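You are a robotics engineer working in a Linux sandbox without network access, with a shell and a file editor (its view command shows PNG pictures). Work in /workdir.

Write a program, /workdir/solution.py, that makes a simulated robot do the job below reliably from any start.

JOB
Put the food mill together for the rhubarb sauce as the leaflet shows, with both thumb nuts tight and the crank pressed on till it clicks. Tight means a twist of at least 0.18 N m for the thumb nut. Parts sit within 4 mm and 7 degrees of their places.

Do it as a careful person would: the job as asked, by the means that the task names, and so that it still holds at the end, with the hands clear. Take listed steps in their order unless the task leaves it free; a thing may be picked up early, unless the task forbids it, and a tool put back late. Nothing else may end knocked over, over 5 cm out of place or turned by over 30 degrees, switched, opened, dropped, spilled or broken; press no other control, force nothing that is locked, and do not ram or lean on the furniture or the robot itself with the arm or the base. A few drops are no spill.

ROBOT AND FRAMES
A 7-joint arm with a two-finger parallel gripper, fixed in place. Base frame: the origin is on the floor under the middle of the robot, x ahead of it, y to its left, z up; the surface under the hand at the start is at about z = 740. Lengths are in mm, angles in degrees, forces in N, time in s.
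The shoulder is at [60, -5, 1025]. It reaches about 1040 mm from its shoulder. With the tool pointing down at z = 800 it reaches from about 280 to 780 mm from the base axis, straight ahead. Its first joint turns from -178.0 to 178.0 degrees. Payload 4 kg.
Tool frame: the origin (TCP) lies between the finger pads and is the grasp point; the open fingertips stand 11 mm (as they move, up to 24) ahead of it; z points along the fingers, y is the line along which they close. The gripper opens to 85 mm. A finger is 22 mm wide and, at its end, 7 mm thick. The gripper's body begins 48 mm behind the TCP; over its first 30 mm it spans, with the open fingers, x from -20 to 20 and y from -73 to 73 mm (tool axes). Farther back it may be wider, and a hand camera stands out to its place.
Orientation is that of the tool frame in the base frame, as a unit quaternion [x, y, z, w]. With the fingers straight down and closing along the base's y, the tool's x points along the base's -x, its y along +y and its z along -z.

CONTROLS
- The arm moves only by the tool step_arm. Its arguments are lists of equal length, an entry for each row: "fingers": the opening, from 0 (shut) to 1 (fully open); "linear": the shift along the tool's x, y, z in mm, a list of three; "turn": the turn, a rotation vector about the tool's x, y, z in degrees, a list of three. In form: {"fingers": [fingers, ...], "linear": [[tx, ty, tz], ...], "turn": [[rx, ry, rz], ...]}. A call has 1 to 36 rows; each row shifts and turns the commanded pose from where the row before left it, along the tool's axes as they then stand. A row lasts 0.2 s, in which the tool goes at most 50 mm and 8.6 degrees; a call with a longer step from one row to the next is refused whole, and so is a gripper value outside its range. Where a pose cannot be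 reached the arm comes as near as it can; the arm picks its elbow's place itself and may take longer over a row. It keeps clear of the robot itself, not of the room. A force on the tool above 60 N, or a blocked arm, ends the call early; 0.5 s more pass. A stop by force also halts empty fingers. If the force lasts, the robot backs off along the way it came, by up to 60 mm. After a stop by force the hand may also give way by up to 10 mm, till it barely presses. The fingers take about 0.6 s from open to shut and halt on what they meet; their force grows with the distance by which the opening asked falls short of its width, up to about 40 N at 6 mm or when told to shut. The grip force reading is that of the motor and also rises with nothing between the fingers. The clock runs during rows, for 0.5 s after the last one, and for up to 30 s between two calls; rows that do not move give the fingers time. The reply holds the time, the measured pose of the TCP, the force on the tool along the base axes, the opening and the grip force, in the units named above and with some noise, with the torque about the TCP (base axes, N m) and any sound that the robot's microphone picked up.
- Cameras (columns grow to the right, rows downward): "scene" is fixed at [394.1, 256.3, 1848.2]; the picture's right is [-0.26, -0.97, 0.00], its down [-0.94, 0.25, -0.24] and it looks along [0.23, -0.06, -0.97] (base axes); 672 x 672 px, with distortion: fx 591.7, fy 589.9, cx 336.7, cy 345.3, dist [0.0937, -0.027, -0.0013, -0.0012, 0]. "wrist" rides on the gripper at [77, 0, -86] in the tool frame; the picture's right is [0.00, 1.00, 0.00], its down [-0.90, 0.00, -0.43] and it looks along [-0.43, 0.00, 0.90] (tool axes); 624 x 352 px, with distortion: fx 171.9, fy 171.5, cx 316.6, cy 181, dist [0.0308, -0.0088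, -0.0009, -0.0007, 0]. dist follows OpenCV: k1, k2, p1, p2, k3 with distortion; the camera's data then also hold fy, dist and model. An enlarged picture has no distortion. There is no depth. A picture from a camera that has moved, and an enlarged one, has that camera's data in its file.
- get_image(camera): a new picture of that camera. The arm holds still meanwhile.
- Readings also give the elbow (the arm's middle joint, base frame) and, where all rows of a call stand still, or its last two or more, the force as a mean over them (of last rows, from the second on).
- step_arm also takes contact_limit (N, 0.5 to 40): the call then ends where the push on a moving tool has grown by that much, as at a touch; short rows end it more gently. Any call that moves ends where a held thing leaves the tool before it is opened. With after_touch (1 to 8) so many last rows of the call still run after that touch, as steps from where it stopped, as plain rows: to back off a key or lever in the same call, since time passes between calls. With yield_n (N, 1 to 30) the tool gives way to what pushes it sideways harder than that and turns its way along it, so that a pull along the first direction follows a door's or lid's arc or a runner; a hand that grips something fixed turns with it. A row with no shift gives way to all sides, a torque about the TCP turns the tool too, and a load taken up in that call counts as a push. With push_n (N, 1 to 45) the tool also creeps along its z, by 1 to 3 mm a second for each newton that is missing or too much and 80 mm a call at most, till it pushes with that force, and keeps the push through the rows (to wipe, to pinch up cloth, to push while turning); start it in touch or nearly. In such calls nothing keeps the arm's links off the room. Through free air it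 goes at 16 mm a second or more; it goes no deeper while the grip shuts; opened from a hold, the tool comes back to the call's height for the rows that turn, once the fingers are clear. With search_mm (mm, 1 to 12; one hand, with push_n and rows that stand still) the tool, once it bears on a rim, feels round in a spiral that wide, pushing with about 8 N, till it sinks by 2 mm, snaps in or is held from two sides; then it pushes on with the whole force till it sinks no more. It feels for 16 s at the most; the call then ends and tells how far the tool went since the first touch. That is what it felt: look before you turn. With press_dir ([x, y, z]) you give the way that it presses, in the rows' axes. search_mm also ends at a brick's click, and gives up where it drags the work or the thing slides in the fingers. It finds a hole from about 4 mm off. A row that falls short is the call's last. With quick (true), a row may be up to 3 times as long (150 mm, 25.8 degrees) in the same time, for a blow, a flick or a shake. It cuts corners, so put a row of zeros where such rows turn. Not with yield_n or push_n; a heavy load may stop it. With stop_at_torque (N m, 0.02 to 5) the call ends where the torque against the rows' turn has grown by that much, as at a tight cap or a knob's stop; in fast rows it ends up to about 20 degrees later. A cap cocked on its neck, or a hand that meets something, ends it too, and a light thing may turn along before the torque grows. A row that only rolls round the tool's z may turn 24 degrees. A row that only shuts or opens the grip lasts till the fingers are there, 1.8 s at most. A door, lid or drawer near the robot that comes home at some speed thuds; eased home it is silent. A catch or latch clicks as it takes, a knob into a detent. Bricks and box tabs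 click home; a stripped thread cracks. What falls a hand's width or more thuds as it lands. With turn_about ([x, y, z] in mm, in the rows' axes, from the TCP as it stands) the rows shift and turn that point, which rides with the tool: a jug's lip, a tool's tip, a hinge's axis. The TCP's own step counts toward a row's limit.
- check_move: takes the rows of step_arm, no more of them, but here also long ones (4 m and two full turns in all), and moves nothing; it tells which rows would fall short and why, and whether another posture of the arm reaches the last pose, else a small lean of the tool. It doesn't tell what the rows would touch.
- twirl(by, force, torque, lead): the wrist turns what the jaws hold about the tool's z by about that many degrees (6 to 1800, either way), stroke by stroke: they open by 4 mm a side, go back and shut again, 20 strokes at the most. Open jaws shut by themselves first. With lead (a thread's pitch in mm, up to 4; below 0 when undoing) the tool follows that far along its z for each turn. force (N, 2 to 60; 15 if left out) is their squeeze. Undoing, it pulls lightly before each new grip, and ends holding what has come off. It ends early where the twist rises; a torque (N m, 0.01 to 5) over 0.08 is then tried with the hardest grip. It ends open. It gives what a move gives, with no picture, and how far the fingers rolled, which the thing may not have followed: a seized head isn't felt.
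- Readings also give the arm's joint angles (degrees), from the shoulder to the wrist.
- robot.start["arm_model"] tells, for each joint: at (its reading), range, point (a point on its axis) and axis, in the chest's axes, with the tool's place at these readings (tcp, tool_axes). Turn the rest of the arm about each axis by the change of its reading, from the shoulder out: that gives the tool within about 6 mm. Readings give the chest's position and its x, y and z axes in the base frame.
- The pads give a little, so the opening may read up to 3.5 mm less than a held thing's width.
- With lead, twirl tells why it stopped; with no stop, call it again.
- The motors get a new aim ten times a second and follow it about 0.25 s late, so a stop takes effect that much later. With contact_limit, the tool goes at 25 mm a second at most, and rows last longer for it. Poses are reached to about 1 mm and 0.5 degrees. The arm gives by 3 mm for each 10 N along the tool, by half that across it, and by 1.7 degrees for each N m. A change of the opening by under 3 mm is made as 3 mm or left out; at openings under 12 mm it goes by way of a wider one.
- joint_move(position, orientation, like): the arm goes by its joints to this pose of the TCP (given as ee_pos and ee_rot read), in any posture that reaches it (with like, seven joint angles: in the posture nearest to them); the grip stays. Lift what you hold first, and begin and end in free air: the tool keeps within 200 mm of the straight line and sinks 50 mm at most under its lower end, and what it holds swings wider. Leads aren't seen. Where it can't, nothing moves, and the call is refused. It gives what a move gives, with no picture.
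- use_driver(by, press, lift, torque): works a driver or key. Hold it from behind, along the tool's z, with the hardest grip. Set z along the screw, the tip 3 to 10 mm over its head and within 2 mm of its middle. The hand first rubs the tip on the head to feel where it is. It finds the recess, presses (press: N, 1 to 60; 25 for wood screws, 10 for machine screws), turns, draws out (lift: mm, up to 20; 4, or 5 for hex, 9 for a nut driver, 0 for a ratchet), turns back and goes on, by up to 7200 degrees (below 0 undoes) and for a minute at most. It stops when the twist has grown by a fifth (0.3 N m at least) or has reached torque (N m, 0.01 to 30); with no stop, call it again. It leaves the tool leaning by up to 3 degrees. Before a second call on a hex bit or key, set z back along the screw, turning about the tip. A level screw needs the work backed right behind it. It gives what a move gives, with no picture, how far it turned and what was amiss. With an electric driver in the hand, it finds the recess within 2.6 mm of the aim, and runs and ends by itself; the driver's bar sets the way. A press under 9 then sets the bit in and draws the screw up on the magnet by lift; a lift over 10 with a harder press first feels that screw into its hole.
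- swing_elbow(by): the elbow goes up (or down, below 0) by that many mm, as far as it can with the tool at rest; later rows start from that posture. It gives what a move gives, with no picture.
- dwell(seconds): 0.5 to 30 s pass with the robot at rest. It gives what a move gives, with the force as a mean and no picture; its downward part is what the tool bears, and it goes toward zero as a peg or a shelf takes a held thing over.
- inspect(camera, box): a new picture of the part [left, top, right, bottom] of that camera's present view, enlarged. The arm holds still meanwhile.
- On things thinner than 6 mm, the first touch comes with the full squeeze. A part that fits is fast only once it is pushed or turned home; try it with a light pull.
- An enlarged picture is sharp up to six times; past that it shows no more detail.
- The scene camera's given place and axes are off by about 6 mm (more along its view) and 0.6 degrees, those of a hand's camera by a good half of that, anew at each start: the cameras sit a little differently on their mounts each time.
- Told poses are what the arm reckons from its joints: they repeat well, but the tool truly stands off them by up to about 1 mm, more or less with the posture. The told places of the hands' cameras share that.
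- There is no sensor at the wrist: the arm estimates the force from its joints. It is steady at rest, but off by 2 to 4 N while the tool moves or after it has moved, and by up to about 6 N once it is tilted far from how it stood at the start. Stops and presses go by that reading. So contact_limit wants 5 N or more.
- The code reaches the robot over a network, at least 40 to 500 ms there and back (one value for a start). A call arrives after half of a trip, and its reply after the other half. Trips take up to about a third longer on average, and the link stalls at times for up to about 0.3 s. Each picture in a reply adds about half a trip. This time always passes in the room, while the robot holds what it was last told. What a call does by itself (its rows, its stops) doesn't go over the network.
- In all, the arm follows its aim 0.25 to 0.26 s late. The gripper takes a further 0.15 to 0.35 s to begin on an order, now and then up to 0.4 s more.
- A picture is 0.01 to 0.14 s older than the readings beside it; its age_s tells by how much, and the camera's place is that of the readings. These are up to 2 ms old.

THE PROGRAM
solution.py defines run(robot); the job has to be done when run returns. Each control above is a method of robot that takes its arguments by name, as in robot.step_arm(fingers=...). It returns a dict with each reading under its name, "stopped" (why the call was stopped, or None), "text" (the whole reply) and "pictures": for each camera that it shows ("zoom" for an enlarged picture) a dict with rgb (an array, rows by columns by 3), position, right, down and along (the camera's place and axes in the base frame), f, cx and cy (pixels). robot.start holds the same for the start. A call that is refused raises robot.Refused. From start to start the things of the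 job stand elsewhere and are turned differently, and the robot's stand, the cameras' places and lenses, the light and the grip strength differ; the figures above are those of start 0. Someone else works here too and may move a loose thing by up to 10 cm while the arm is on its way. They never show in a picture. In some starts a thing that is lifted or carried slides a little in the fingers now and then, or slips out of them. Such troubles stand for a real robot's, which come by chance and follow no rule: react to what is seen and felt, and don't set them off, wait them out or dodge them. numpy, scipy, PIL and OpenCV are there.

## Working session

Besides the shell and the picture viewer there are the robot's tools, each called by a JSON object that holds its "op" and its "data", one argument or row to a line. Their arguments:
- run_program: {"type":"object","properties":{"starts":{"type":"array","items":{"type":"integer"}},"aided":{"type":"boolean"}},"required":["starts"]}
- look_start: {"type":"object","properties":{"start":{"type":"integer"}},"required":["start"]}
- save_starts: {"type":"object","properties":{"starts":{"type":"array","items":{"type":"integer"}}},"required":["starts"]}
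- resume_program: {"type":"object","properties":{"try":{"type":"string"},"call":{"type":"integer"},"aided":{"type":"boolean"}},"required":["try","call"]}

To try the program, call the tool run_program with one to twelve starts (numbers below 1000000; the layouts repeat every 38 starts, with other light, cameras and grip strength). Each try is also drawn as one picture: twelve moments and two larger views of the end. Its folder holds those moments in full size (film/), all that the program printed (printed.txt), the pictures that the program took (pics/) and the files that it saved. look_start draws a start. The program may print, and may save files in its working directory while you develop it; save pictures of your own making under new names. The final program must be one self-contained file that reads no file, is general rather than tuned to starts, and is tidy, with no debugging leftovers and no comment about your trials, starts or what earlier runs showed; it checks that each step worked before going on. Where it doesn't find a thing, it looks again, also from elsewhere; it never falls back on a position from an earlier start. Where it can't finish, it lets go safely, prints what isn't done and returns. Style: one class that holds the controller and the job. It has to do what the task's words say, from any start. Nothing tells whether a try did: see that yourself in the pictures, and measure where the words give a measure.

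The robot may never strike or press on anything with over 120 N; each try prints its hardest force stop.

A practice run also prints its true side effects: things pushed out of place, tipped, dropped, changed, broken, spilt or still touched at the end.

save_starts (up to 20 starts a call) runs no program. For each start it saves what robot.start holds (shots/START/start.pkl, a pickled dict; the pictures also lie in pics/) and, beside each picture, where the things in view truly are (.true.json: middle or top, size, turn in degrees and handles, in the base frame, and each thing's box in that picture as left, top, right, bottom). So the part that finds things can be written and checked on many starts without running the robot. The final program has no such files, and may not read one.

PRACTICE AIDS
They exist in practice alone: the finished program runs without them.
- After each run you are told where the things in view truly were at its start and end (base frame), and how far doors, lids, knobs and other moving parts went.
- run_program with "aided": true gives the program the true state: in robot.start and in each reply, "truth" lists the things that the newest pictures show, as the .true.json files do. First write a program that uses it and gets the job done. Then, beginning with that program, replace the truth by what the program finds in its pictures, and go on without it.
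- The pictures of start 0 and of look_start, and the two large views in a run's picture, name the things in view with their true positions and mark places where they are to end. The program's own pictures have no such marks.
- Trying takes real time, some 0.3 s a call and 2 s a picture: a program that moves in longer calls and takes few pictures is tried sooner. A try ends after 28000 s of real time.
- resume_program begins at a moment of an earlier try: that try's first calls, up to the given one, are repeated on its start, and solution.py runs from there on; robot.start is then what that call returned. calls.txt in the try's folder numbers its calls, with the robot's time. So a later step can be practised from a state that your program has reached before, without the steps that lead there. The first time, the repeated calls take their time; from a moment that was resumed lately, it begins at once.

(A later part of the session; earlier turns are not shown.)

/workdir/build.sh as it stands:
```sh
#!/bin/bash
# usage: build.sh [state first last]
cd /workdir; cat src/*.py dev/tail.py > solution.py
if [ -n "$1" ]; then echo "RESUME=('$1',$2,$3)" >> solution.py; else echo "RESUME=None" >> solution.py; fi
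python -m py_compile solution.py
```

```bash
cd /workdir && cat src/c_parts.py src/e_grips.py src/f_find.py
```

```text
# ---------------------------------------------------------------- the hand and the parts

SOCKETS = 70 * heading(np.array([90, 210, 330]))
STUDS = 74 * heading(np.array([0, 180]))
HOLDERS = np.array([[x, -100, 8] for x in (-110, -60, -10)])
SIEVE_HOLES = np.concatenate([r * heading(np.linspace(0, 360, int(np.pi * r / 2), endpoint=False)) + 3 * Z
                              for r in range(13, 38, 4)])


def fingertip(opening):
    """How far the fingertips stand ahead of the TCP."""
    return np.sqrt(57.15 ** 2 - (opening / 2 - 5.4) ** 2) - 32.9


@functools.cache
def hand(opening):
    """The gripper, without the box of its camera, in the tool's frame."""
    def link(a, b, width, thickness, side):
        a, b = np.array([0, side * a[0], a[1]]), np.array([0, side * b[0], b[1]])
        return block([-width, -thickness, -4], [width, thickness, norm(b - a) + 5], frame(a, Y, b - a), False, 60)

    tip, y = fingertip(opening), opening / 2
    knuckle = (56 + 0.16 * y, -66 - 0.55 * y)
    pieces = [block([-11, s * y, tip - 38], [11, s * (y + 7), tip], edges=False, grain=60) for s in (-1, 1)]
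    for s in (-1, 1):
        pieces += [link((y + 5, tip - 12), (y + 9, tip - 38), 8, 5, s),
                   link((y + 8, tip - 44), (y + 25, tip - 51), 14, 6.5, s),
                   link((12.7, -77), (y + 7.5, tip - 46), 19, 6, s),
                   link(knuckle, (y + 25, tip - 51), 14, 6.5, s), link((30, -84), knuckle, 10, 8, s)]
    body = [([-20, -30, -80], [20, 30, -48]), ([-42, -44, -300], [42, 44, -70]),
            ([-60, -22, -132], [-38, 22, -85]), ([40, -47, -165], [85, 47, -133])]
    return union(*pieces, *[block(*corners, edges=False, grain=60) for corners in body])


CAMERA_BOX = block([40, -26, -122], [100, 26, -74], edges=False, grain=60)
WIDE_BERTH = lathe([(45, TABLE), (45, TABLE + 100), (0, TABLE + 100)], grain=10).cloud


def board(*extras):
    edges = [line([-140, s * 135, 8], [140, s * 135, 8]) for s in (-1, 1)]
    edges += [line([s * 155, -120, 8], [s * 155, 120, 8]) for s in (-1, 1)]
    return union(block([-155, -135, 4], [155, 135, 8], edges=False, grain=4.5), *edges, *extras)


def leaflet():
    face = pose(8 * Z, 30 * Y)
    rules = [[[0, y, 0], [0, y, 266]] for y in (-209, -202, -101, 0, 101, 202, 209)]
    rules += [[[0, -202, z], [0, 202, z]] for z in (0, 92.5, 180, 266, 297)]
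    return union(block([1, -210, 0], [4, 210, 297], face, False, 9), *[line(*apply(face, ends)) for ends in rules])


def blade(start):
    angles, rise = start + np.linspace(0, 100, 9), np.linspace(3.7, 19.8, 9)[:, None] * Z
    outer, inner = 38 * heading(angles) + rise, 11 * heading(angles) + rise
    pieces = [line(p, q) for p, q in zip([inner[0], *outer], [*outer, inner[-1]])]
    for p, q in zip(outer, outer[1:]):
        T = frame((p + q) / 2, q - p, np.cross((p + q) * [1, 1, 0], q - p))
        pieces.append(block([-27, -3, -2.8], [-0.5, 3, -1.5], T, edges=False))
    return union(*pieces)


def dot(size):
    return cv2.getStructuringElement(cv2.MORPH_ELLIPSE, (size, size))


def log_colours(rgb):
    return np.moveaxis(np.log(cv2.GaussianBlur(rgb, (0, 0), 0.8).astype(np.float32) + 6), 2, 0)


def goldness(rgb, gaps=15):
    """Brass against wood and board, with the gaps between a spring's coils closed."""
    r, g, b = log_colours(rgb)
    gold = np.clip(np.minimum(g - b - 0.15, 2.3 * g - 1.3 * r - b), 0.25, 0.6) - 0.25
    return 3 * cv2.morphologyEx(gold, cv2.MORPH_CLOSE, dot(gaps))


def kind(name, shape, period=0, tint=None, blur=0.7, proof=0.58):
    """period is the turn about z after which the part looks the same, 0 for a round one; proof is the share
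    of its contour that has to lie within blur of an edge for the part to count as seen."""
    middle = (shape.cloud.min(0) + shape.cloud.max(0)) / 2 * (1 if name == "crank" else Z)
    return Record(name=name, shape=shape, period=period, tint=tint, blur=blur, proof=proof, middle=middle,
                  radius=np.linalg.norm(shape.cloud - middle, axis=1).max())


STAND = kind("stand", union(
    lathe([(86, 0), (86, 9), (84.5, 10), (35.5, 10), (35.5, 14), (32.5, 13.5), (32.3, 10), (0, 10)], (1, 4, 5)),
    *[lathe([(11.8, 10), (11.8, 29.2), (9, 30), (7.2, 28.3), (7.2, 10)], (1, 3), at[:2]) for at in SOCKETS]), 120)
BOWL = kind("bowl", lathe([(0, 0), (29, 0), (29, 6.5), (46.3, 19), (52, 44.8), (50, 46), (48.1, 45), (42.8, 20),
                           (25, 4.6), (0, 4.6)], (1, 4, 6)))
LEG = kind("leg", lathe([(0, 0), (5.2, 0), (7, 1.8), (7, 83.2), (5.2, 85), (0, 85)], (1, 2, 3, 4)))
PAN = kind("pan", union(
    lathe([(37, 0), (46, 0), (46, 7.5), (45.3, 8.5), (64.8, 53), (63.3, 54), (42.5, 8), (42, 4), (37, 3.2), (37, 0)],
          (8,)),
    ring(64.3, 54, wire=1.4), ring(64.3, 54, wire=-1.4),
    *[lathe([(11.9, 0), (11.9, 15), (0, 15.8)], (1,), at[:2]) for at in SOCKETS],
    *[block([s * 64, -10.9, 49.3], [s * 84, 10.9, 57]) for s in (-1, 1)],
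    *[lathe([(3, 57), (3, 70.8), (1.8, 72), (0, 72)], (2,), at[:2]) for at in STUDS]), 360)
DISC = kind("sieve disc", lathe([(0, 0), (41, 0), (41, 2.9), (6, 3), (6, 21.4), (4.4, 23), (0, 23)], (2, 4, 5)))
PADDLE = kind("paddle", union(
    lathe([(0, 0), (11, 0), (11, 27.4), (6, 28), (6, 89.4), (4.5, 91), (0, 91)], (1, 2, 3, 4, 5)),
    blade(0), blade(180)), 180)
SPRING = kind("spring", union(lathe([(0, 0.6), (9, 0.6), (9, 21.4), (0, 21.4)]),
                              *[ring(7.8, z, wire=w) for z in (1.4, 20.6) for w in (-1.3, 1.3)]),
              tint=goldness, blur=1, proof=0.46)
BRIDGE = kind("bridge", union(block([-84, -11, 0], [84, 11, 6.8]),
                              ring(6.7, 6.8), *[ring(3.55, 6.8, at[:2]) for at in STUDS]), 180)
NUT = kind("thumb nut", lathe([(3.3, 15), (3.3, 0), (7.5, 0), (7.5, 5), (12.6, 5.3), (12.6, 14.5), (3.3, 15)],
                              (0, 1, 2, 4, 5)), blur=0.9, proof=0.7)
CRANK = kind("crank", union(
    lathe([(6.2, 12), (6.2, 1.5), (7.7, 0), (10.9, 0.3), (10.9, 17), (10, 18), (0, 18)], (1, 3, 4)),
    block([9, -6, 0], [51.6, 6, 4.5]),
    lathe([(5.8, 4.5), (7.6, 11.5), (10.8, 19.4), (10.7, 27.8), (9.4, 31.1), (5, 33), (0, 33)], (0, 4), (44, 0))), 360)
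PARTS_BOARD = kind("parts board", board(
    *[lathe([(6, 8), (6, 19), (0, 20)], (1,), at) for at in ((-85, 70), (-105, -15))],
    *[block([100, y - 4, 8], [140, y + 4, 16], edges=False) for y in (-50, 50)]), 360, blur=1.5)
PAN_BOARD = kind("pan board", board(
    *[lathe([(11.6, 8), (11.6, 22), (8, 22)], (1,), at[:2]) for at in HOLDERS]), 360, blur=1.5)
LEAFLET = kind("leaflet", leaflet(), 360, blur=2.5)

INVENTORY = [(PAN, 1), (BOWL, 1), (DISC, 1), (BRIDGE, 1), (PADDLE, 1), (LEG, 3), (CRANK, 1), (SPRING, 1), (NUT, 2)]


def step(kind, base, at, clear, entry, yaws=range(0, 360, 15)):
    """A part goes to the point at of the part base.  From clear above that it is free of the mill;
    at entry above it the close fit begins."""
    return Record(kind=kind, base=base, at=at, clear=clear, entry=entry, yaws=yaws)


STEPS = [step(BOWL, STAND, 12 * Z, 12, 3),
         *[step(LEG, STAND, at + 12 * Z, 18, 18) for at in SOCKETS],
         step(PAN, STAND, 85 * Z, 12, 12, (0, 120, 240)),
         step(DISC, PAN, 4 * Z, 50, 6),
         step(PADDLE, DISC, 3 * Z, 48, 20, (0, 180)),
         step(SPRING, PADDLE, 28 * Z, 63, 63),
         step(BRIDGE, PAN, 57 * Z, 41, 41, (0, 180)),
         *[step(NUT, PAN, at + 71 * Z, 4, 1) for at in STUDS],
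         step(CRANK, PADDLE, 80 * Z, 11, 11, (0, 180))]
THREAD_PITCH, THREAD_TURNS = 1.0, 6
ACROSS_FLATS = 24.25  # the widest opening at which a thumb nut sits firm in the fingers
ASKEW = 18  # a thumb nut that is tilted more is stood up before it is fitted
SEATED, TIGHT = 0.1, 0.3  # N m; the job asks for 0.18


# ---------------------------------------------------------------- how parts rest and how they are held

def leanings(most, step):
    """Turns that spread the z axis evenly up to most from the upright."""
    return [spin(tilt, heading(a)) for tilt in np.arange(0, most + 1, step)
            for a in 360 * spread(360 * np.sin(np.radians(tilt)), step)]


def rest_turns(kind):
    """The ways in which a part may lie on the table, on a board or across a board's edge."""
    if kind is CRANK:
        return [spin(yaw) @ spin(pitch - 17 * (roll == 180), Y) @ spin(roll, X) for yaw in range(0, 360, 8)
                for pitch in (-10, 0, 10) for roll in (0, -20, 20, -60, 60, -80, 80, -100, 100, 180)]
    if kind is PADDLE:
        return [lean @ spin(yaw) for lean in leanings(36, 6) for yaw in range(0, 180, 12)]
    if kind is NUT:
        return leanings(180, 12)
    if kind is SPRING:
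        return leanings(90, 10)
    if kind is LEG:
        return [pose()] + [spin(90, heading(a)) for a in range(0, 180, 4)]
    if kind is DISC:
        return leanings(16, 4)
    return [spin(yaw) for yaw in np.arange(0, kind.period or 1, 2)]


def all_turns(kind):
    """Every way in which a part may have come to lie after a fall."""
    return [lean @ spin(yaw) for lean in leanings(180, 14 if kind.period else 7)
            for yaw in range(0, kind.period or 1, 18)]


def side_turns(kind):
    """Pairs of turns that lay a part on either side with its top toward -x, the best pair first.  An upside-down
    crank can only be tipped that way, with room for a finger under it, and rolls the rest."""
    if kind is CRANK:
        return [[pose(room * Z, -90 * s * Z) @ spin(s * roll, X) for s in (1, -1)]
                for room, roll in ((0, 80), (13, 112), (13, 126))]
    return [[spin(-90, Y) @ spin(roll) for roll in (90, 270)]] if kind.radius < 45 else []


def like_poses(kind, T):
    """T and, for a part whose two ends are alike, T turned over."""
    over = T @ pose(kind.middle, 180 * X) @ pose(-kind.middle)
    return [T, over] if kind.name in ("leg", "spring", "bridge") else [T]


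def resting(kind, spot, turn):
    """The pose in which the part, so turned, has its middle over the spot and its foot at the turn's height."""
    T = turn @ pose(-kind.middle)
    return shifted(T, spot + (turn[2, 3] - apply(T, kind.shape.cloud)[:, 2].min()) * Z)


def grip(at, width, azimuth, pitch, bite, cost=0.0, wall=0.0, aside=0.0):
    """A hold on the point at of a part, the fingertips going bite beyond it.  The fingers close across
    azimuth; the tool is pitched about that line and, on a sloping wall, laid along it.  Moving the pads
    aside lets a leaning hand bite deeper."""
    G = spin(azimuth) @ spin(180 + wall, X) @ spin(pitch, Y) @ pose([aside, 0, bite - fingertip(width)])
    return Record(G=shifted(G, at), width=width, pitch=pitch, bite=bite, cost=cost + 0.5 * abs(pitch))


def rim_grips(radius, z, wall, width, bite, bearings):
    return [grip(radius * heading(a) + z * Z, width, a - side * 90, pitch, bite, abs(pitch), -side * wall)
            for a in bearings for side in (1, -1) for pitch in (0, -10, 10, -20, 20)]


def stem_grips(at, width, bites, most_pitch, azimuths=range(0, 360, 10)):
    return [grip(at, width, a, pitch, bite, 6 * rank) for a in azimuths
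            for pitch in range(-most_pitch, most_pitch + 1, 5) for rank, bite in enumerate(bites)]


def fitting_grips(kind):
    """The holds with which a part can go into the mill."""
    if kind is BOWL:
        return rim_grips(48.1, 36, 12.2, 4, 11, range(0, 360, 10))
    if kind is PAN:
        return rim_grips(59.3, 43.5, 24, 3, 14, [a for a in range(0, 360, 5) if 30 <= a % 180 <= 150])
    if kind is BRIDGE:
        return [grip(3.4 * Z, 22, a, pitch, bite, 2.5 * (7 - bite) + 6 * abs(wall), wall) for a in (0, 180)
                for pitch in range(-25, 26, 5) for bite in (7, 5, 1.8) for wall in (0, -3, 3, -7, 7)]
    if kind is CRANK:
        return stem_grips(10 * Z, 22, (7, 4), 25, [a + b for a in (0, 180) for b in (0, -20, 20, -40, 40)])
    height, width, bites, pitch = {"leg": (72, 14, (12, 6), 50), "sieve disc": (14, 12, (9, 7, 5), 25),
                                   "paddle": (78, 12, (12,), 30), "spring": (13, 18, (8, 5), 25),
                                   "thumb nut": (10, 25, (6, 4, 2), 40)}[kind.name]
    return stem_grips(height * Z, width, bites, pitch)


def righting_grips(kind):
    """The holds with which a part can be stood up, or laid where it is easier to take."""
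    if kind is CRANK:
        return [grip([44, 0, 24], 21.5, a, pitch, bite, (9 - bite) ** 2 + abs(aside), aside=aside)
                for a in range(0, 360, 10) for pitch in range(-180, 180, 5)
                for bite in (9, 7, 5, 3) for aside in (0, -4, 4)]
    if kind is NUT:
        by_corner = [grip(10 * Z, 25, a, side * pitch, 0, 20, aside=-side * aside) for a in range(0, 360, 10)
                     for side in (1, -1) for pitch, aside in ((125, 7), (130, 6.4), (135, 5.8), (140, 5.2))]
        return stem_grips(10 * Z, 25, (5, 3, 1), 150) + by_corner
    sizes = {"spring": (14, 18, (6, 3, 0), 90), "leg": (65, 14, (5, 2, -1), 90), "paddle": (60, 12, (8, 4), 130)}
    if kind.name not in sizes:
        return fitting_grips(kind)
    height, width, bites, pitch = sizes[kind.name]
    return stem_grips(height * Z, width, bites, pitch)


def twists_of(kind):
    """The angles through which the hand must be able to turn a part once it is in place."""
    return (0, 30, 60, 90) if kind is NUT else (0,)


def lean_cost(T):
    return np.degrees(np.arccos(np.clip(-T[2, 2], -1, 1))) ** 2 / 60


# ---------------------------------------------------------------- finding things on the table

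WORK_AREA = np.array([[240, -480, BOARD], [1080, 750, BOARD]])
TABLE_MIDDLE, TABLE_REACH = np.array([190, 250, 0]), np.array([405, 600, 50])  # from the parts board


def reproject(tiles, T, points, grain):
    """The tiles of one camera, joined as a camera in the same place with the pose T would see the points,
    at grain mm a pixel."""
    view = Record(**vars(tiles[0]) | dict(T=T, f=apply(inv(T), points)[:, 2].mean() / grain, centre=0, fields={}))
    pixels = project(view, points)
    view.centre, size = -pixels.min(0), np.ptp(pixels, axis=0).astype(int)
    view.rgb = np.zeros((size[1], size[0], 3), np.uint8)
    for tile in tiles:
        A, B = (np.array([[v.f, 0, v.centre[0]], [0, v.f, v.centre[1]], Z]) @ v.T[:3, :3].T for v in (view, tile))
        cv2.warpPerspective(tile.rgb, A @ np.linalg.inv(B), size, view.rgb, borderMode=cv2.BORDER_TRANSPARENT)
    return view


def plan_view(tiles):
    """The work area as from straight above, at 1.2 mm a pixel; open marks what is not yet accounted for."""
    view = reproject(tiles, frame(tiles[0].T[:3, 3], -X, -Z), WORK_AREA, 0.6)
    plan = shrunk(view, view.rgb, 0.5)
    unseen = cv2.erode(np.uint8(plan.rgb.max(2) == 0), dot(5))
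    plan.open = 1 - cv2.dilate(unseen, dot(17))
    return plan


def close_view(tiles, point, radius):
    eye = tiles[0].T
    T = frame(eye[:3, 3], eye[:3, 1], point - eye[:3, 3])
    diagonal = radius * (T[:3, 0] + T[:3, 1])
    return reproject(tiles, T, [point - diagonal, point + diagonal], 0.3 + radius / 800)


def sweep(kind, plan, turns, level, size):
    """Tries the thing in these turns all over the plan; gives the best (pose, score) in each square of that size."""
    steps, limit = np.arange(-size / 2, size / 2, 2.0), np.array(plan.rgb.shape[1::-1])[:, None] - 1
    maps = np.int16((plan.maps - 0.6 * plan.maps.mean(0, dtype=np.float32)) * plan.open)
    low, high = np.sort(on_level(plan, [[0, 0], limit[:, 0]], level), axis=0)[:, :2]
    trials = []
    for x, y in itertools.product(*[np.arange(a + size / 2, b + size / 2, size) for a, b in zip(low, high)]):
        for turn in turns:
            T = shifted(turn, [x, y, level])
            points, pixels, bins = stencil(plan, kind, T, 90)
            moves = (plan.f / (plan.T[2, 3] - points[:, 2]))[:, None, None] * steps
            index = np.clip(np.round(pixels[..., None] - moves), 0, limit).astype(int)
            score = sum(maps[k, v, u[-1]:u[0] + 1][:, u - u[-1]] for k, (u, v) in zip(bins, index))
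            row, column = np.unravel_index(score.argmax(), score.shape)
            trials.append((shifted(T, [steps[row], steps[column], 0]), score.max() / (len(bins) + 8)))
    return trials


def greyness(plan):
    """Small patches that are darker than the ground or bluer than any mixture of the table's and the boards' hues."""
    r, g, b = colours = log_colours(plan.rgb)
    hues = np.dstack([r - g, g - b])
    ranked = hues[plan.open > 0][np.argsort((r - g)[plan.open > 0])]
    green, brown = (np.median(share, axis=0) for share in (ranked[:len(ranked) // 8], ranked[len(ranked) // 2:]))
    bluer = np.clip(((hues - green) @ unit((brown - green)[::-1] * [1, -1]) - 0.06) / 0.12, 0, 1)
    darker = np.clip((log_colours(cv2.medianBlur(plan.rgb, 61)) - colours).mean(0), 0, 0.7)
    grey = cv2.morphologyEx(np.maximum(bluer * (darker + 0.4), darker - 0.45) / 2, cv2.MORPH_CLOSE, dot(5))
    return cv2.morphologyEx(cv2.morphologyEx(grey * plan.open, cv2.MORPH_OPEN, dot(7)), cv2.MORPH_TOPHAT, dot(35))


def blobs(kind, plan, count):
    """Where the plan has patches that look most like this small part, and how much so, up to 1."""
    if kind is SPRING:
        likeness = goldness(plan.rgb, 7)
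    elif kind is NUT:
        likeness = greyness(plan)
    else:
        r, g, b = log_colours(plan.rgb)
        likeness = np.clip(np.minimum(r - g, r - 2 * g + b) - 0.35, 0, 0.3) / 0.3
    likeness, found = cv2.GaussianBlur(likeness * plan.open, (0, 0), 20 if kind is PADDLE else 5), []
    while len(found) < count and likeness.max() > 0.03:
        _, value, _, pixel = cv2.minMaxLoc(likeness)
        found.append((on_level(plan, pixel, BOARD + 9), value))
        cv2.circle(likeness, pixel, int(kind.radius * 0.7) + 10, 0, -1)
    return found


def leads(kind, plan, count, boards):
    """Where to look closer for things of this kind: (middle, turns to try, leeway, merit) each."""
    if kind.name in ("paddle", "crank", "spring", "thumb nut"):
        for point, likeness in blobs(kind, plan, 2 * count + 1):
            yield point + (kind is PADDLE) * 33 * Z, rest_turns(kind), 6 + kind.radius / 2, min(likeness, 0.4)
        return
    for pan_board in boards if kind is LEG else ():
        for holder in HOLDERS:
            yield apply(pan_board.T, holder + LEG.middle), [pose()], 10, 0.1
    yaws = {"leaflet": range(-30, 31, 2), "parts board": range(-14, 15, 2), "bridge": range(0, 180, 4)}.get(kind.name)
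    level = TABLE if kind.radius > 150 or kind is STAND else BOARD + 7 * (kind is BRIDGE)
    searches = [sweep(kind, plan, [spin(yaw) for yaw in yaws or [0]], level, 50 if kind is LEG else 310)]
    if kind is LEG:
        searches.append(sweep(kind, plan, [spin(yaw) @ spin(90, Y) for yaw in range(0, 180, 6)], BOARD + 3, 310))
    for trials in searches:
        for T, _ in distinct(kind, trials, count + 2, (25, 360)):
            turns = [spin(a) @ pose(turn=rotvec(T)) for a in range(-3, 4)]
            yield apply(T, kind.middle), turns if yaws or kind is LEG else rest_turns(kind), 10, 0


def candidates(kind, tiles, plan, count, boards):
    """Things in the pictures that may be of this kind."""
    found = []
    for point, turns, window, merit in leads(kind, plan, count, boards):
        view = close_view(tiles, point, kind.radius + window + 8)
        T, share = recognise(kind, view, point, turns, window)[0]
        rivals = [mismatch(kind, T, other.T)[0] < 12 + kind.radius / 3 for other in found]
        if share > 0.4 and all(other.merit < share + merit for other in itertools.compress(found, rivals)):
            found = [other for other, rival in zip(found, rivals) if not rival]
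            found.append(Record(kind=kind, T=T, merit=share + merit, sure=share > 0.68, views=[view], fitted=False))
        if sum(thing.sure for thing in found) >= count and kind is not NUT:
            break
    return found


def strike_out(plan, points, radius):
    for pixel in np.round(project(plan, points)).astype(int).tolist():
        cv2.circle(plan.open, pixel, radius, 0, -1)
```

```bash
cd /workdir && ./build.sh && tail -3 solution.py && df -h . | tail -1
```

```text
    for st in STEPS[RESUME[1]:RESUME[2]]:
        if not m.persist(m.do_step,st): break
RESUME=None
/dev/vda        252G  8.2G   74G  11% /
```

{"op": "run_program", "data": {
  "starts": [79,81,85,56,88,89,90,91,92,93,94,95],
  "aided": true
}}

```text
start 79: the program ran to its end; ended at 1641 s after 855 calls; force stops 0; side effects: none; picture: runs/026_start79/film.png
truly, at the start (base frame, mm): mill stand middle [630.0, 151.0, 755.0], turned 3.0 degrees; mill leg middle [454.0, 320.0, 790.0], turned 87.0 degrees; mill leg middle [504.0, 317.0, 790.0], turned 87.0 degrees; mill leg middle [554.0, 314.0, 790.0], turned 87.0 degrees; sauce bowl middle [464.0, 485.0, 771.0], turned -16.0 degrees; mill pan middle [666.0, 495.0, 784.0], turned 133.0 degrees; sieve disc middle [580.0, -50.0, 759.0], turned 90.0 degrees; mill paddle middle [415.0, -33.0, 793.0], turned -7.0 degrees; mill spring middle [635.0, -241.0, 759.0], turned -173.0 degrees; mill bridge middle [670.0, -120.0, 759.0], turned -90.0 degrees; thumb nut middle [620.0, -150.0, 756.0], turned 131.0 degrees; thumb nut middle [386.0, -112.0, 749.0], turned 176.0 degrees; mill crank middle [501.0, -145.0, 760.0], turned -51.0 degrees; mill parts board middle [550.0, -120.0, 750.0], turned -90.0 degrees
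truly, at the end (base frame, mm): mill stand middle [630.0, 151.0, 755.0], turned 3.0 degrees; mill leg middle [627.0, 221.0, 794.0], turned 177.0 degrees; mill leg middle [571.0, 113.0, 794.0], turned 175.0 degrees; sauce bowl middle [630.0, 151.0, 775.0], turned -151.0 degrees; mill pan middle [623.0, 146.0, 861.0], turned 123.0 degrees; sieve disc middle [630.0, 151.0, 840.0], turned 4.0 degrees; mill paddle middle [629.0, 152.0, 878.0], turned 127.0 degrees; mill spring middle [629.0, 152.0, 871.0], turned 106.0 degrees; mill bridge middle [630.0, 152.0, 886.0], turned -57.0 degrees; thumb nut middle [590.0, 213.0, 897.0], turned 89.0 degrees; thumb nut middle [670.0, 89.0, 897.0], turned 164.0 degrees; mill crank middle [617.0, 172.0, 927.0], turned 124.0 degrees
855 The food mill is put together.

start 81: the program ran to its end; ended at 59 s after 40 calls; force stops 0; side effects: none; picture: runs/026_start81/film.png
truly, at the start (base frame, mm): mill stand middle [546.0, 133.0, 755.0], turned -9.0 degrees; mill leg middle [458.0, 318.0, 790.0], turned 98.0 degrees; mill leg middle [508.0, 325.0, 790.0], turned 98.0 degrees; mill leg middle [557.0, 331.0, 790.0], turned 98.0 degrees; sauce bowl middle [427.0, 454.0, 771.0], turned 117.0 degrees; mill pan middle [660.0, 540.0, 784.0], turned -144.0 degrees; sieve disc middle [552.0, -35.0, 759.0], turned 168.0 degrees; mill paddle middle [385.0, -70.0, 788.0], turned 17.0 degrees; mill spring middle [413.0, -205.0, 759.0], turned -41.0 degrees; mill bridge middle [684.0, -121.0, 759.0], turned -89.0 degrees; thumb nut middle [534.0, -267.0, 751.0], turned -120.0 degrees; thumb nut middle [591.0, -113.0, 756.0], turned -68.0 degrees; mill crank middle [611.0, -275.0, 751.0], turned 17.0 degrees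; mill parts board middle [564.0, -124.0, 750.0], turned -89.0 degrees; food mill leaflet middle [895.0, 58.0, 873.0], turned -87.0 degrees
truly, at the end (base frame, mm): mill stand middle [546.0, 133.0, 755.0], turned -9.0 degrees; mill leg middle [458.0, 318.0, 790.0], turned 98.0 degrees; mill leg middle [508.0, 325.0, 790.0], turned 98.0 degrees; mill leg middle [557.0, 331.0, 790.0], turned 98.0 degrees; sauce bowl middle [427.0, 454.0, 771.0], turned 117.0 degrees; mill pan middle [660.0, 540.0, 784.0], turned -144.0 degrees; sieve disc middle [552.0, -35.0, 759.0], turned 168.0 degrees; mill paddle middle [385.0, -70.0, 788.0], turned 17.0 degrees; mill spring middle [413.0, -205.0, 759.0], turned -41.0 degrees; mill bridge middle [684.0, -121.0, 759.0], turned -89.0 degrees; thumb nut middle [534.0, -267.0, 751.0], turned -120.0 degrees; thumb nut middle [591.0, -113.0, 756.0], turned -68.0 degrees; mill crank middle [611.0, -275.0, 751.0], turned 17.0 degrees
4 Setback: the arm did not get there
6 Setback: the arm did not get there
9 Setback: the arm did not get there
11 Setback: the arm did not get there
13 Setback: the arm did not get there
15 Setback: the arm did not get there
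17 Setback: the arm did not get there
19 Setback: the arm did not get there
21 Setback: the arm did not get there
23 Setback: the arm did not get there
25 Setback: the arm did not get there
27 Setback: the arm did not get there
27 Not done: bowl, leg, leg, leg, pan, sieve disc, paddle, spring, bridge, thumb nut, thumb n

start 85: the program ran to its end; ended at 160 s after 93 calls; force stops 0; side effects: none; picture: runs/026_start85/film.png
truly, at the start (base frame, mm): mill stand middle [516.0, 94.0, 755.0], turned 83.0 degrees; mill leg middle [408.0, 306.0, 790.0], turned 96.0 degrees; mill leg middle [458.0, 311.0, 790.0], turned 96.0 degrees; mill leg middle [508.0, 317.0, 790.0], turned 96.0 degrees; sauce bowl middle [377.0, 490.0, 771.0], turned 79.0 degrees; mill pan middle [597.0, 441.0, 784.0], turned -167.0 degrees; sieve disc middle [533.0, -195.0, 759.0], turned 104.0 degrees; mill paddle middle [363.0, -89.0, 793.0], turned 94.0 degrees; mill spring middle [340.0, -295.0, 749.0], turned -89.0 degrees; mill bridge middle [636.0, -189.0, 759.0], turned -89.0 degrees; thumb nut middle [354.0, -211.0, 751.0], turned -33.0 degrees; thumb nut middle [419.0, -230.0, 756.0], turned 155.0 degrees; mill crank middle [568.0, -302.0, 759.0], turned 139.0 degrees; mill pan board middle [507.0, 417.0, 751.0], turned -84.0 degrees
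truly, at the end (base frame, mm): mill stand middle [516.0, 94.0, 755.0], turned 83.0 degrees; mill leg middle [408.0, 306.0, 790.0], turned 96.0 degrees; mill leg middle [458.0, 311.0, 790.0], turned 96.0 degrees; mill leg middle [508.0, 317.0, 790.0], turned 96.0 degrees; sauce bowl middle [377.0, 490.0, 771.0], turned 79.0 degrees; mill pan middle [597.0, 441.0, 784.0], turned -167.0 degrees; sieve disc middle [533.0, -195.0, 759.0], turned 104.0 degrees; mill paddle middle [363.0, -89.0, 793.0], turned 94.0 degrees; mill spring middle [340.0, -295.0, 749.0], turned -89.0 degrees; mill bridge middle [636.0, -189.0, 759.0], turned -89.0 degrees; thumb nut middle [354.0, -211.0, 751.0], turned -33.0 degrees; thumb nut middle [419.0, -230.0, 756.0], turned 155.0 degrees; mill crank middle [568.0, -302.0, 759.0], turned 139.0 degrees
3 Setback: the arm did not get there
8 Setback: the arm did not get there
13 Setback: the arm did not get there
17 Setback: the arm did not get there
22 Setback: the arm did not get there
26 Setback: the arm did not get there
30 Setback: the arm did not get there
36 Setback: the arm did not get there
40 Setback: the arm did not get there
44 Setback: the arm did not get there
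49 Setback: the arm did not get there
53 Setback: the arm did not get there
53 Not done: bowl, leg, leg, leg, pan, sieve disc, paddle, spring, bridge, thumb nut, thumb n

start 56: the program ran to its end; ended at 1702 s after 1004 calls; force stops 0; side effects: none; picture: runs/026_start56/film.png
truly, at the start (base frame, mm): mill stand middle [512.0, 110.0, 755.0], turned -88.0 degrees; mill leg middle [400.0, 259.0, 790.0], turned 90.0 degrees; mill leg middle [450.0, 259.0, 790.0], turned 90.0 degrees; mill leg middle [500.0, 259.0, 790.0], turned 90.0 degrees; sauce bowl middle [368.0, 380.0, 771.0], turned -107.0 degrees; mill pan middle [578.0, 431.0, 784.0], turned -176.0 degrees; sieve disc middle [538.0, -58.0, 759.0], turned 5.0 degrees; mill paddle middle [370.0, -42.0, 793.0], turned -100.0 degrees; mill spring middle [428.0, -196.0, 759.0], turned -80.0 degrees; mill bridge middle [620.0, -170.0, 759.0], turned -90.0 degrees; thumb nut middle [359.0, -188.0, 756.0], turned -49.0 degrees; thumb nut middle [475.0, -320.0, 748.0], turned 76.0 degrees; mill crank middle [488.0, -262.0, 760.0], turned -137.0 degrees; mill parts board middle [500.0, -170.0, 750.0], turned -90.0 degrees
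truly, at the end (base frame, mm): mill stand middle [512.0, 110.0, 755.0], turned -88.0 degrees; mill leg middle [480.0, 47.0, 794.0], turned -15.0 degrees; mill leg middle [474.0, 168.0, 794.0], turned -154.0 degrees; sauce bowl middle [513.0, 110.0, 775.0], turned -6.0 degrees; mill pan middle [508.0, 102.0, 861.0], turned 152.0 degrees; sieve disc middle [512.0, 110.0, 840.0], turned -81.0 degrees; mill paddle middle [513.0, 110.0, 878.0], turned 151.0 degrees; mill spring middle [512.0, 110.0, 871.0], turned -165.0 degrees; mill bridge middle [513.0, 109.0, 886.0], turned 152.0 degrees; thumb nut middle [578.0, 75.0, 897.0], turned 129.0 degrees; thumb nut middle [447.0, 144.0, 897.0], turned 62.0 degrees; mill crank middle [533.0, 100.0, 928.0], turned -26.0 degrees
210 Setback: stopped in row 4: the held thing left the tool; the commanded pose is now the mea
254 Setback: stopped in row 9: the held thing left the tool; the commanded pose is now the mea
898 Setback: stopped in row 4: the held thing left the tool; the commanded pose is now the mea
1004 The food mill is put together.

start 88: the program ran to its end; ended at 1564 s after 858 calls; force stops 0; side effects: none; picture: runs/026_start88/film.png
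truly, at the start (base frame, mm): mill stand middle [585.0, 207.0, 755.0], turned 12.0 degrees; mill leg middle [456.0, 391.0, 790.0], turned 92.0 degrees; mill leg middle [506.0, 392.0, 790.0], turned 92.0 degrees; mill leg middle [556.0, 394.0, 790.0], turned 92.0 degrees; sauce bowl middle [424.0, 555.0, 771.0], turned -55.0 degrees; mill pan middle [618.0, 583.0, 784.0], turned 24.0 degrees; sieve disc middle [596.0, 9.0, 759.0], turned 86.0 degrees; mill paddle middle [420.0, 73.0, 793.0], turned 173.0 degrees; mill spring middle [442.0, -132.0, 759.0], turned -87.0 degrees; mill bridge middle [680.0, -67.0, 759.0], turned -94.0 degrees; thumb nut middle [530.0, -71.0, 756.0], turned -149.0 degrees; thumb nut middle [381.0, -151.0, 748.0], turned 22.0 degrees; mill crank middle [592.0, -76.0, 760.0], turned 176.0 degrees; mill pan board middle [563.0, 495.0, 751.0], turned -88.0 degrees
truly, at the end (base frame, mm): mill stand middle [585.0, 207.0, 755.0], turned 12.0 degrees; mill leg middle [652.0, 186.0, 794.0], turned -174.0 degrees; mill leg middle [571.0, 276.0, 794.0], turned -161.0 degrees; mill leg middle [534.0, 160.0, 794.0], turned -154.0 degrees; sauce bowl middle [586.0, 207.0, 775.0], turned -10.0 degrees; mill pan middle [584.0, 215.0, 861.0], turned 12.0 degrees; sieve disc middle [586.0, 209.0, 840.0], turned -173.0 degrees; mill paddle middle [586.0, 209.0, 878.0], turned 9.0 degrees; mill spring middle [586.0, 210.0, 871.0], turned 17.0 degrees; mill bridge middle [586.0, 208.0, 886.0], turned -168.0 degrees; thumb nut middle [513.0, 192.0, 897.0], turned -15.0 degrees; thumb nut middle [658.0, 223.0, 897.0], turned 97.0 degrees; mill crank middle [608.0, 214.0, 928.0], turned 14.0 degrees
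858 The food mill is put together.

start 89: the program ran to its end; ended at 2134 s after 1133 calls; force stops 0; side effects: none; picture: runs/026_start89/film.png
truly, at the start (base frame, mm): mill stand middle [519.0, 140.0, 755.0], turned 10.0 degrees; mill leg middle [477.0, 317.0, 790.0], turned 87.0 degrees; mill leg middle [527.0, 315.0, 790.0], turned 87.0 degrees; mill leg middle [577.0, 313.0, 790.0], turned 87.0 degrees; sauce bowl middle [484.0, 431.0, 771.0], turned 4.0 degrees; mill pan middle [713.0, 495.0, 784.0], turned -39.0 degrees; sieve disc middle [620.0, -89.0, 759.0], turned 176.0 degrees; mill paddle middle [456.0, -29.0, 793.0], turned 155.0 degrees; mill spring middle [540.0, -154.0, 759.0], turned -29.0 degrees; mill bridge middle [722.0, -123.0, 759.0], turned -90.0 degrees; thumb nut middle [430.0, -119.0, 748.0], turned 90.0 degrees; thumb nut middle [497.0, -197.0, 755.0], turned 121.0 degrees; mill crank middle [578.0, -244.0, 759.0], turned -41.0 degrees; mill parts board middle [602.0, -123.0, 750.0], turned -90.0 degrees
truly, at the end (base frame, mm): mill stand middle [519.0, 140.0, 755.0], turned 10.0 degrees; mill leg middle [506.0, 209.0, 794.0], turned -167.0 degrees; mill leg middle [465.0, 94.0, 794.0], turned 168.0 degrees; sauce bowl middle [519.0, 140.0, 775.0], turned 24.0 degrees; mill pan middle [512.0, 134.0, 861.0], turned 130.0 degrees; sieve disc middle [518.0, 139.0, 840.0], turned 80.0 degrees; mill paddle middle [518.0, 139.0, 877.0], turned -51.0 degrees; mill spring middle [517.0, 138.0, 871.0], turned -124.0 degrees; mill bridge middle [518.0, 139.0, 886.0], turned -50.0 degrees; thumb nut middle [471.0, 196.0, 897.0], turned -99.0 degrees; thumb nut middle [567.0, 83.0, 897.0], turned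 123.0 degrees; mill crank middle [532.0, 122.0, 928.0], turned -49.0 degrees
383 Setback: the spring is not in the fingers
741 Setback: the thumb nut does not sit in its place
877 Setback: the thumb nut did not go in
902 Setback: the thumb nut slid in the fingers on its way
1133 The food mill is put together.

start 90: the program ran to its end; ended at 1820 s after 889 calls; force stops 0; side effects: none; picture: runs/026_start90/film.png
truly, at the start (base frame, mm): mill stand middle [582.0, 256.0, 755.0], turned 175.0 degrees; mill leg middle [422.0, 412.0, 790.0], turned 93.0 degrees; mill leg middle [472.0, 415.0, 790.0], turned 93.0 degrees; mill leg middle [522.0, 418.0, 790.0], turned 93.0 degrees; sauce bowl middle [395.0, 534.0, 771.0], turned -150.0 degrees; mill pan middle [592.0, 562.0, 784.0], turned -87.0 degrees; sieve disc middle [564.0, 100.0, 759.0], turned 175.0 degrees; mill paddle middle [365.0, 4.0, 787.0], turned -41.0 degrees; mill spring middle [531.0, 26.0, 759.0], turned 47.0 degrees; mill bridge middle [670.0, -20.0, 759.0], turned -90.0 degrees; thumb nut middle [553.0, -151.0, 756.0], turned -148.0 degrees; thumb nut middle [459.0, -170.0, 748.0], turned 22.0 degrees; mill crank middle [621.0, -126.0, 760.0], turned 55.0 degrees; mill parts board middle [550.0, -20.0, 750.0], turned -90.0 degrees
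truly, at the end (base frame, mm): mill stand middle [582.0, 256.0, 755.0], turned 175.0 degrees; mill leg middle [525.0, 296.0, 794.0], turned -126.0 degrees; mill leg middle [576.0, 186.0, 794.0], turned 8.0 degrees; mill leg middle [645.0, 285.0, 794.0], turned 17.0 degrees; sauce bowl middle [582.0, 257.0, 775.0], turned -47.0 degrees; mill pan middle [581.0, 247.0, 861.0], turned 175.0 degrees; sieve disc middle [583.0, 254.0, 840.0], turned 107.0 degrees; mill paddle middle [583.0, 254.0, 877.0], turned -10.0 degrees; mill spring middle [583.0, 254.0, 871.0], turned -70.0 degrees; mill bridge middle [583.0, 255.0, 886.0], turned 174.0 degrees; thumb nut middle [508.0, 262.0, 897.0], turned -170.0 degrees; thumb nut middle [656.0, 249.0, 897.0], turned 104.0 degrees; mill crank middle [605.0, 251.0, 928.0], turned -8.0 degrees
371 Setback: the spring is no longer where it was
884 The food mill is put together.

start 91: the program ran to its end; ended at 1719 s after 1024 calls; force stops 0; side effects: none; picture: runs/026_start91/film.png
truly, at the start (base frame, mm): mill stand middle [572.0, 134.0, 755.0], turned 3.0 degrees; mill leg middle [452.0, 327.0, 790.0], turned 92.0 degrees; mill leg middle [502.0, 329.0, 790.0], turned 92.0 degrees; mill leg middle [552.0, 330.0, 790.0], turned 92.0 degrees; sauce bowl middle [428.0, 455.0, 771.0], turned 171.0 degrees; mill pan middle [639.0, 507.0, 784.0], turned -48.0 degrees; sieve disc middle [584.0, -139.0, 759.0], turned 93.0 degrees; mill paddle middle [403.0, 4.0, 793.0], turned 52.0 degrees; mill spring middle [384.0, -227.0, 751.0], turned -52.0 degrees; mill bridge middle [670.0, -120.0, 759.0], turned -90.0 degrees; thumb nut middle [581.0, -263.0, 751.0], turned -8.0 degrees; thumb nut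 middle [468.0, -262.0, 752.0], turned -70.0 degrees; mill crank middle [648.0, -247.0, 760.0], turned -164.0 degrees; mill parts board middle [550.0, -120.0, 750.0], turned -90.0 degrees
truly, at the end (base frame, mm): mill stand middle [572.0, 134.0, 755.0], turned 3.0 degrees; mill leg middle [569.0, 204.0, 794.0], turned -168.0 degrees; mill leg middle [514.0, 96.0, 794.0], turned 178.0 degrees; sauce bowl middle [573.0, 134.0, 775.0], turned 24.0 degrees; mill pan middle [581.0, 131.0, 861.0], turned -117.0 degrees; sieve disc middle [572.0, 134.0, 840.0], turned 66.0 degrees; mill paddle middle [573.0, 135.0, 878.0], turned 68.0 degrees; mill spring middle [572.0, 134.0, 871.0], turned -108.0 degrees; mill bridge middle [573.0, 134.0, 886.0], turned -117.0 degrees; thumb nut middle [539.0, 69.0, 897.0], turned -112.0 degrees; thumb nut middle [607.0, 201.0, 897.0], turned 87.0 degrees; mill crank middle [584.0, 156.0, 927.0], turned 63.0 degrees
262 Setback: stopped in row 4: the held thing left the tool; the commanded pose is now the mea
346 Setback: stopped in row 6: the held thing left the tool; the commanded pose is now the mea
645 Setback: the thumb nut did not go in
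1024 The food mill is put together.

start 92: the program ran to its end; ended at 1920 s after 1363 calls; force stops 0; side effects: none; picture: runs/026_start92/film.png
truly, at the start (base frame, mm): mill stand middle [667.0, 144.0, 755.0], turned 98.0 degrees; mill leg middle [506.0, 316.0, 790.0], turned 93.0 degrees; mill leg middle [556.0, 319.0, 790.0], turned 93.0 degrees; mill leg middle [605.0, 322.0, 790.0], turned 93.0 degrees; sauce bowl middle [456.0, 449.0, 771.0], turned 10.0 degrees; mill pan middle [638.0, 544.0, 784.0], turned 76.0 degrees; sieve disc middle [630.0, -50.0, 759.0], turned 90.0 degrees; mill paddle middle [515.0, -50.0, 793.0], turned -90.0 degrees; mill spring middle [427.0, -69.0, 749.0], turned -90.0 degrees; mill bridge middle [720.0, -120.0, 759.0], turned -90.0 degrees; thumb nut middle [534.0, -266.0, 749.0], turned -27.0 degrees; thumb nut middle [450.0, -123.0, 756.0], turned -138.0 degrees; mill crank middle [649.0, -172.0, 760.0], turned -2.0 degrees; mill parts board middle [600.0, -120.0, 750.0], turned -90.0 degrees
truly, at the end (base frame, mm): mill stand middle [667.0, 144.0, 755.0], turned 98.0 degrees; mill leg middle [598.0, 134.0, 794.0], turned 10.0 degrees; mill leg middle [693.0, 210.0, 794.0], turned 25.0 degrees; sauce bowl middle [668.0, 145.0, 775.0], turned -32.0 degrees; mill pan middle [670.0, 152.0, 861.0], turned -22.0 degrees; sieve disc middle [666.0, 145.0, 840.0], turned 160.0 degrees; mill paddle middle [665.0, 144.0, 877.0], turned 169.0 degrees; mill spring middle [666.0, 144.0, 871.0], turned 115.0 degrees; mill bridge middle [666.0, 145.0, 886.0], turned 159.0 degrees; thumb nut middle [598.0, 172.0, 897.0], turned 73.0 degrees; thumb nut middle [735.0, 117.0, 897.0], turned 17.0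 degrees; mill crank middle [691.0, 80.0, 785.0], turned -68.0 degrees
218 Setback: the leg slid in the fingers as it was lifted
860 Setback: stopped in row 13: the held thing left the tool; the commanded pose is now the me
912 Setback: stopped in row 5: the held thing left the tool; the commanded pose is now the mea
1015 Setback: stopped in row 10: the held thing left the tool; the commanded pose is now the me
1140 Setback: the crank is nowhere to be seen
1266 Setback: the crank is nowhere to be seen
1359 Setback: the crank is nowhere to be seen
1363 Not done: crank

start 93: the program ran to its end; ended at 1643 s after 946 calls; force stops 0; side effects: none; picture: runs/026_start93/film.png
truly, at the start (base frame, mm): mill stand middle [538.0, 208.0, 755.0], turned -83.0 degrees; mill leg middle [440.0, 382.0, 790.0], turned 93.0 degrees; mill leg middle [490.0, 385.0, 790.0], turned 93.0 degrees; mill leg middle [540.0, 387.0, 790.0], turned 93.0 degrees; sauce bowl middle [435.0, 555.0, 771.0], turned -63.0 degrees; mill pan middle [613.0, 611.0, 784.0], turned -13.0 degrees; sieve disc middle [605.0, -52.0, 759.0], turned -169.0 degrees; mill paddle middle [382.0, -19.0, 784.0], turned -100.0 degrees; mill spring middle [560.0, -216.0, 759.0], turned 89.0 degrees; mill bridge middle [688.0, -96.0, 759.0], turned -90.0 degrees; thumb nut middle [487.0, 79.0, 748.0], turned 3.0 degrees; thumb nut middle [535.0, 77.0, 748.0], turned -52.0 degrees; mill crank middle [638.0, -216.0, 760.0], turned -161.0 degrees; mill pan board middle [546.0, 487.0, 751.0], turned -87.0 degrees; mill parts board middle [568.0, -95.0, 750.0], turned -90.0 degrees
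truly, at the end (base frame, mm): mill stand middle [538.0, 208.0, 755.0], turned -83.0 degrees; mill leg middle [495.0, 264.0, 794.0], turned -141.0 degrees; mill leg middle [511.0, 143.0, 794.0], turned -131.0 degrees; sauce bowl middle [538.0, 207.0, 775.0], turned 146.0 degrees; mill pan middle [547.0, 210.0, 861.0], turned -82.0 degrees; sieve disc middle [538.0, 209.0, 840.0], turned -154.0 degrees; mill paddle middle [539.0, 208.0, 878.0], turned -75.0 degrees; mill spring middle [539.0, 209.0, 871.0], turned 111.0 degrees; mill bridge middle [539.0, 208.0, 886.0], turned 98.0 degrees; thumb nut middle [548.0, 135.0, 897.0], turned -12.0 degrees; thumb nut middle [528.0, 282.0, 897.0], turned 57.0 degrees; mill crank middle [542.0, 185.0, 927.0], turned -81.0 degrees
420 Setback: stopped in row 5: the held thing left the tool; the commanded pose is now the mea
818 Setback: the crank slid in the fingers as it was lifted
946 The food mill is put together.

start 94: the program ran to its end; ended at 1547 s after 938 calls; force stops 0; side effects: none; picture: runs/026_start94/film.png
truly, at the start (base frame, mm): mill stand middle [512.0, 110.0, 755.0], turned -88.0 degrees; mill leg middle [400.0, 259.0, 790.0], turned 90.0 degrees; mill leg middle [450.0, 259.0, 790.0], turned 90.0 degrees; mill leg middle [500.0, 259.0, 790.0], turned 90.0 degrees; sauce bowl middle [368.0, 380.0, 771.0], turned -107.0 degrees; mill pan middle [578.0, 431.0, 784.0], turned -176.0 degrees; sieve disc middle [538.0, -58.0, 759.0], turned 5.0 degrees; mill paddle middle [370.0, -42.0, 793.0], turned -100.0 degrees; mill spring middle [428.0, -196.0, 759.0], turned -80.0 degrees; mill bridge middle [620.0, -170.0, 759.0], turned -90.0 degrees; thumb nut middle [359.0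, -188.0, 756.0], turned -49.0 degrees; thumb nut middle [475.0, -320.0, 748.0], turned 76.0 degrees; mill crank middle [488.0, -262.0, 760.0], turned -137.0 degrees; mill parts board middle [500.0, -170.0, 750.0], turned -90.0 degrees
truly, at the end (base frame, mm): mill stand middle [512.0, 110.0, 755.0], turned -88.0 degrees; mill leg middle [475.0, 169.0, 794.0], turned -149.0 degrees; mill leg middle [480.0, 48.0, 794.0], turned -19.0 degrees; sauce bowl middle [512.0, 110.0, 775.0], turned 179.0 degrees; mill pan middle [520.0, 110.0, 861.0], turned -88.0 degrees; sieve disc middle [512.0, 110.0, 840.0], turned 5.0 degrees; mill paddle middle [512.0, 111.0, 877.0], turned 101.0 degrees; mill spring middle [512.0, 110.0, 871.0], turned -71.0 degrees; mill bridge middle [513.0, 111.0, 886.0], turned 92.0 degrees; thumb nut middle [515.0, 36.0, 897.0], turned 148.0 degrees; thumb nut middle [509.0, 184.0, 897.0], turned 59.0 degrees; mill crank middle [512.0, 133.0, 928.0], turned 91.0 degrees
134 Setback: stopped in row 6: the held thing left the tool; the commanded pose is now the mea
853 Setback: stopped in row 4: the held thing left the tool; the commanded pose is now the mea
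938 The food mill is put together.

start 95: the program ran to its end; ended at 1747 s after 961 calls; force stops 0; side effects: none; picture: runs/026_start95/film.png
truly, at the start (base frame, mm): mill stand middle [575.0, 189.0, 755.0], turned 72.0 degrees; mill leg middle [490.0, 360.0, 790.0], turned 90.0 degrees; mill leg middle [540.0, 360.0, 790.0], turned 90.0 degrees; mill leg middle [590.0, 360.0, 790.0], turned 90.0 degrees; sauce bowl middle [508.0, 509.0, 771.0], turned -109.0 degrees; mill pan middle [730.0, 534.0, 784.0], turned -125.0 degrees; sieve disc middle [630.0, 0.0, 759.0], turned 90.0 degrees; mill paddle middle [515.0, 0.0, 793.0], turned -90.0 degrees; mill spring middle [596.0, -84.0, 759.0], turned -65.0 degrees; mill bridge middle [720.0, -70.0, 759.0], turned -90.0 degrees; thumb nut middle [437.0, 43.0, 751.0], turned 150.0 degrees; thumb nut middle [432.0, -113.0, 748.0], turned -172.0 degrees; mill crank middle [680.0, -211.0, 756.0], turned 155.0 degrees; mill pan board middle [600.0, 460.0, 751.0], turned -90.0 degrees
truly, at the end (base frame, mm): mill stand middle [575.0, 189.0, 755.0], turned 72.0 degrees; mill leg middle [627.0, 236.0, 794.0], turned 5.0 degrees; mill leg middle [509.0, 210.0, 795.0], turned 11.0 degrees; mill leg middle [590.0, 121.0, 794.0], turned -7.0 degrees; sauce bowl middle [575.0, 189.0, 775.0], turned -178.0 degrees; mill pan middle [582.0, 195.0, 861.0], turned -48.0 degrees; sieve disc middle [575.0, 191.0, 840.0], turned 136.0 degrees; mill paddle middle [576.0, 190.0, 878.0], turned 129.0 degrees; mill spring middle [576.0, 190.0, 871.0], turned -24.0 degrees; mill bridge middle [575.0, 190.0, 886.0], turned 131.0 degrees; thumb nut middle [526.0, 244.0, 897.0], turned -173.0 degrees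; thumb nut middle [625.0, 134.0, 897.0], turned 133.0 degrees; mill crank middle [591.0, 173.0, 927.0], turned -48.0 degrees
646 Setback: the thumb nut is not in the fingers
961 The food mill is put together.
```

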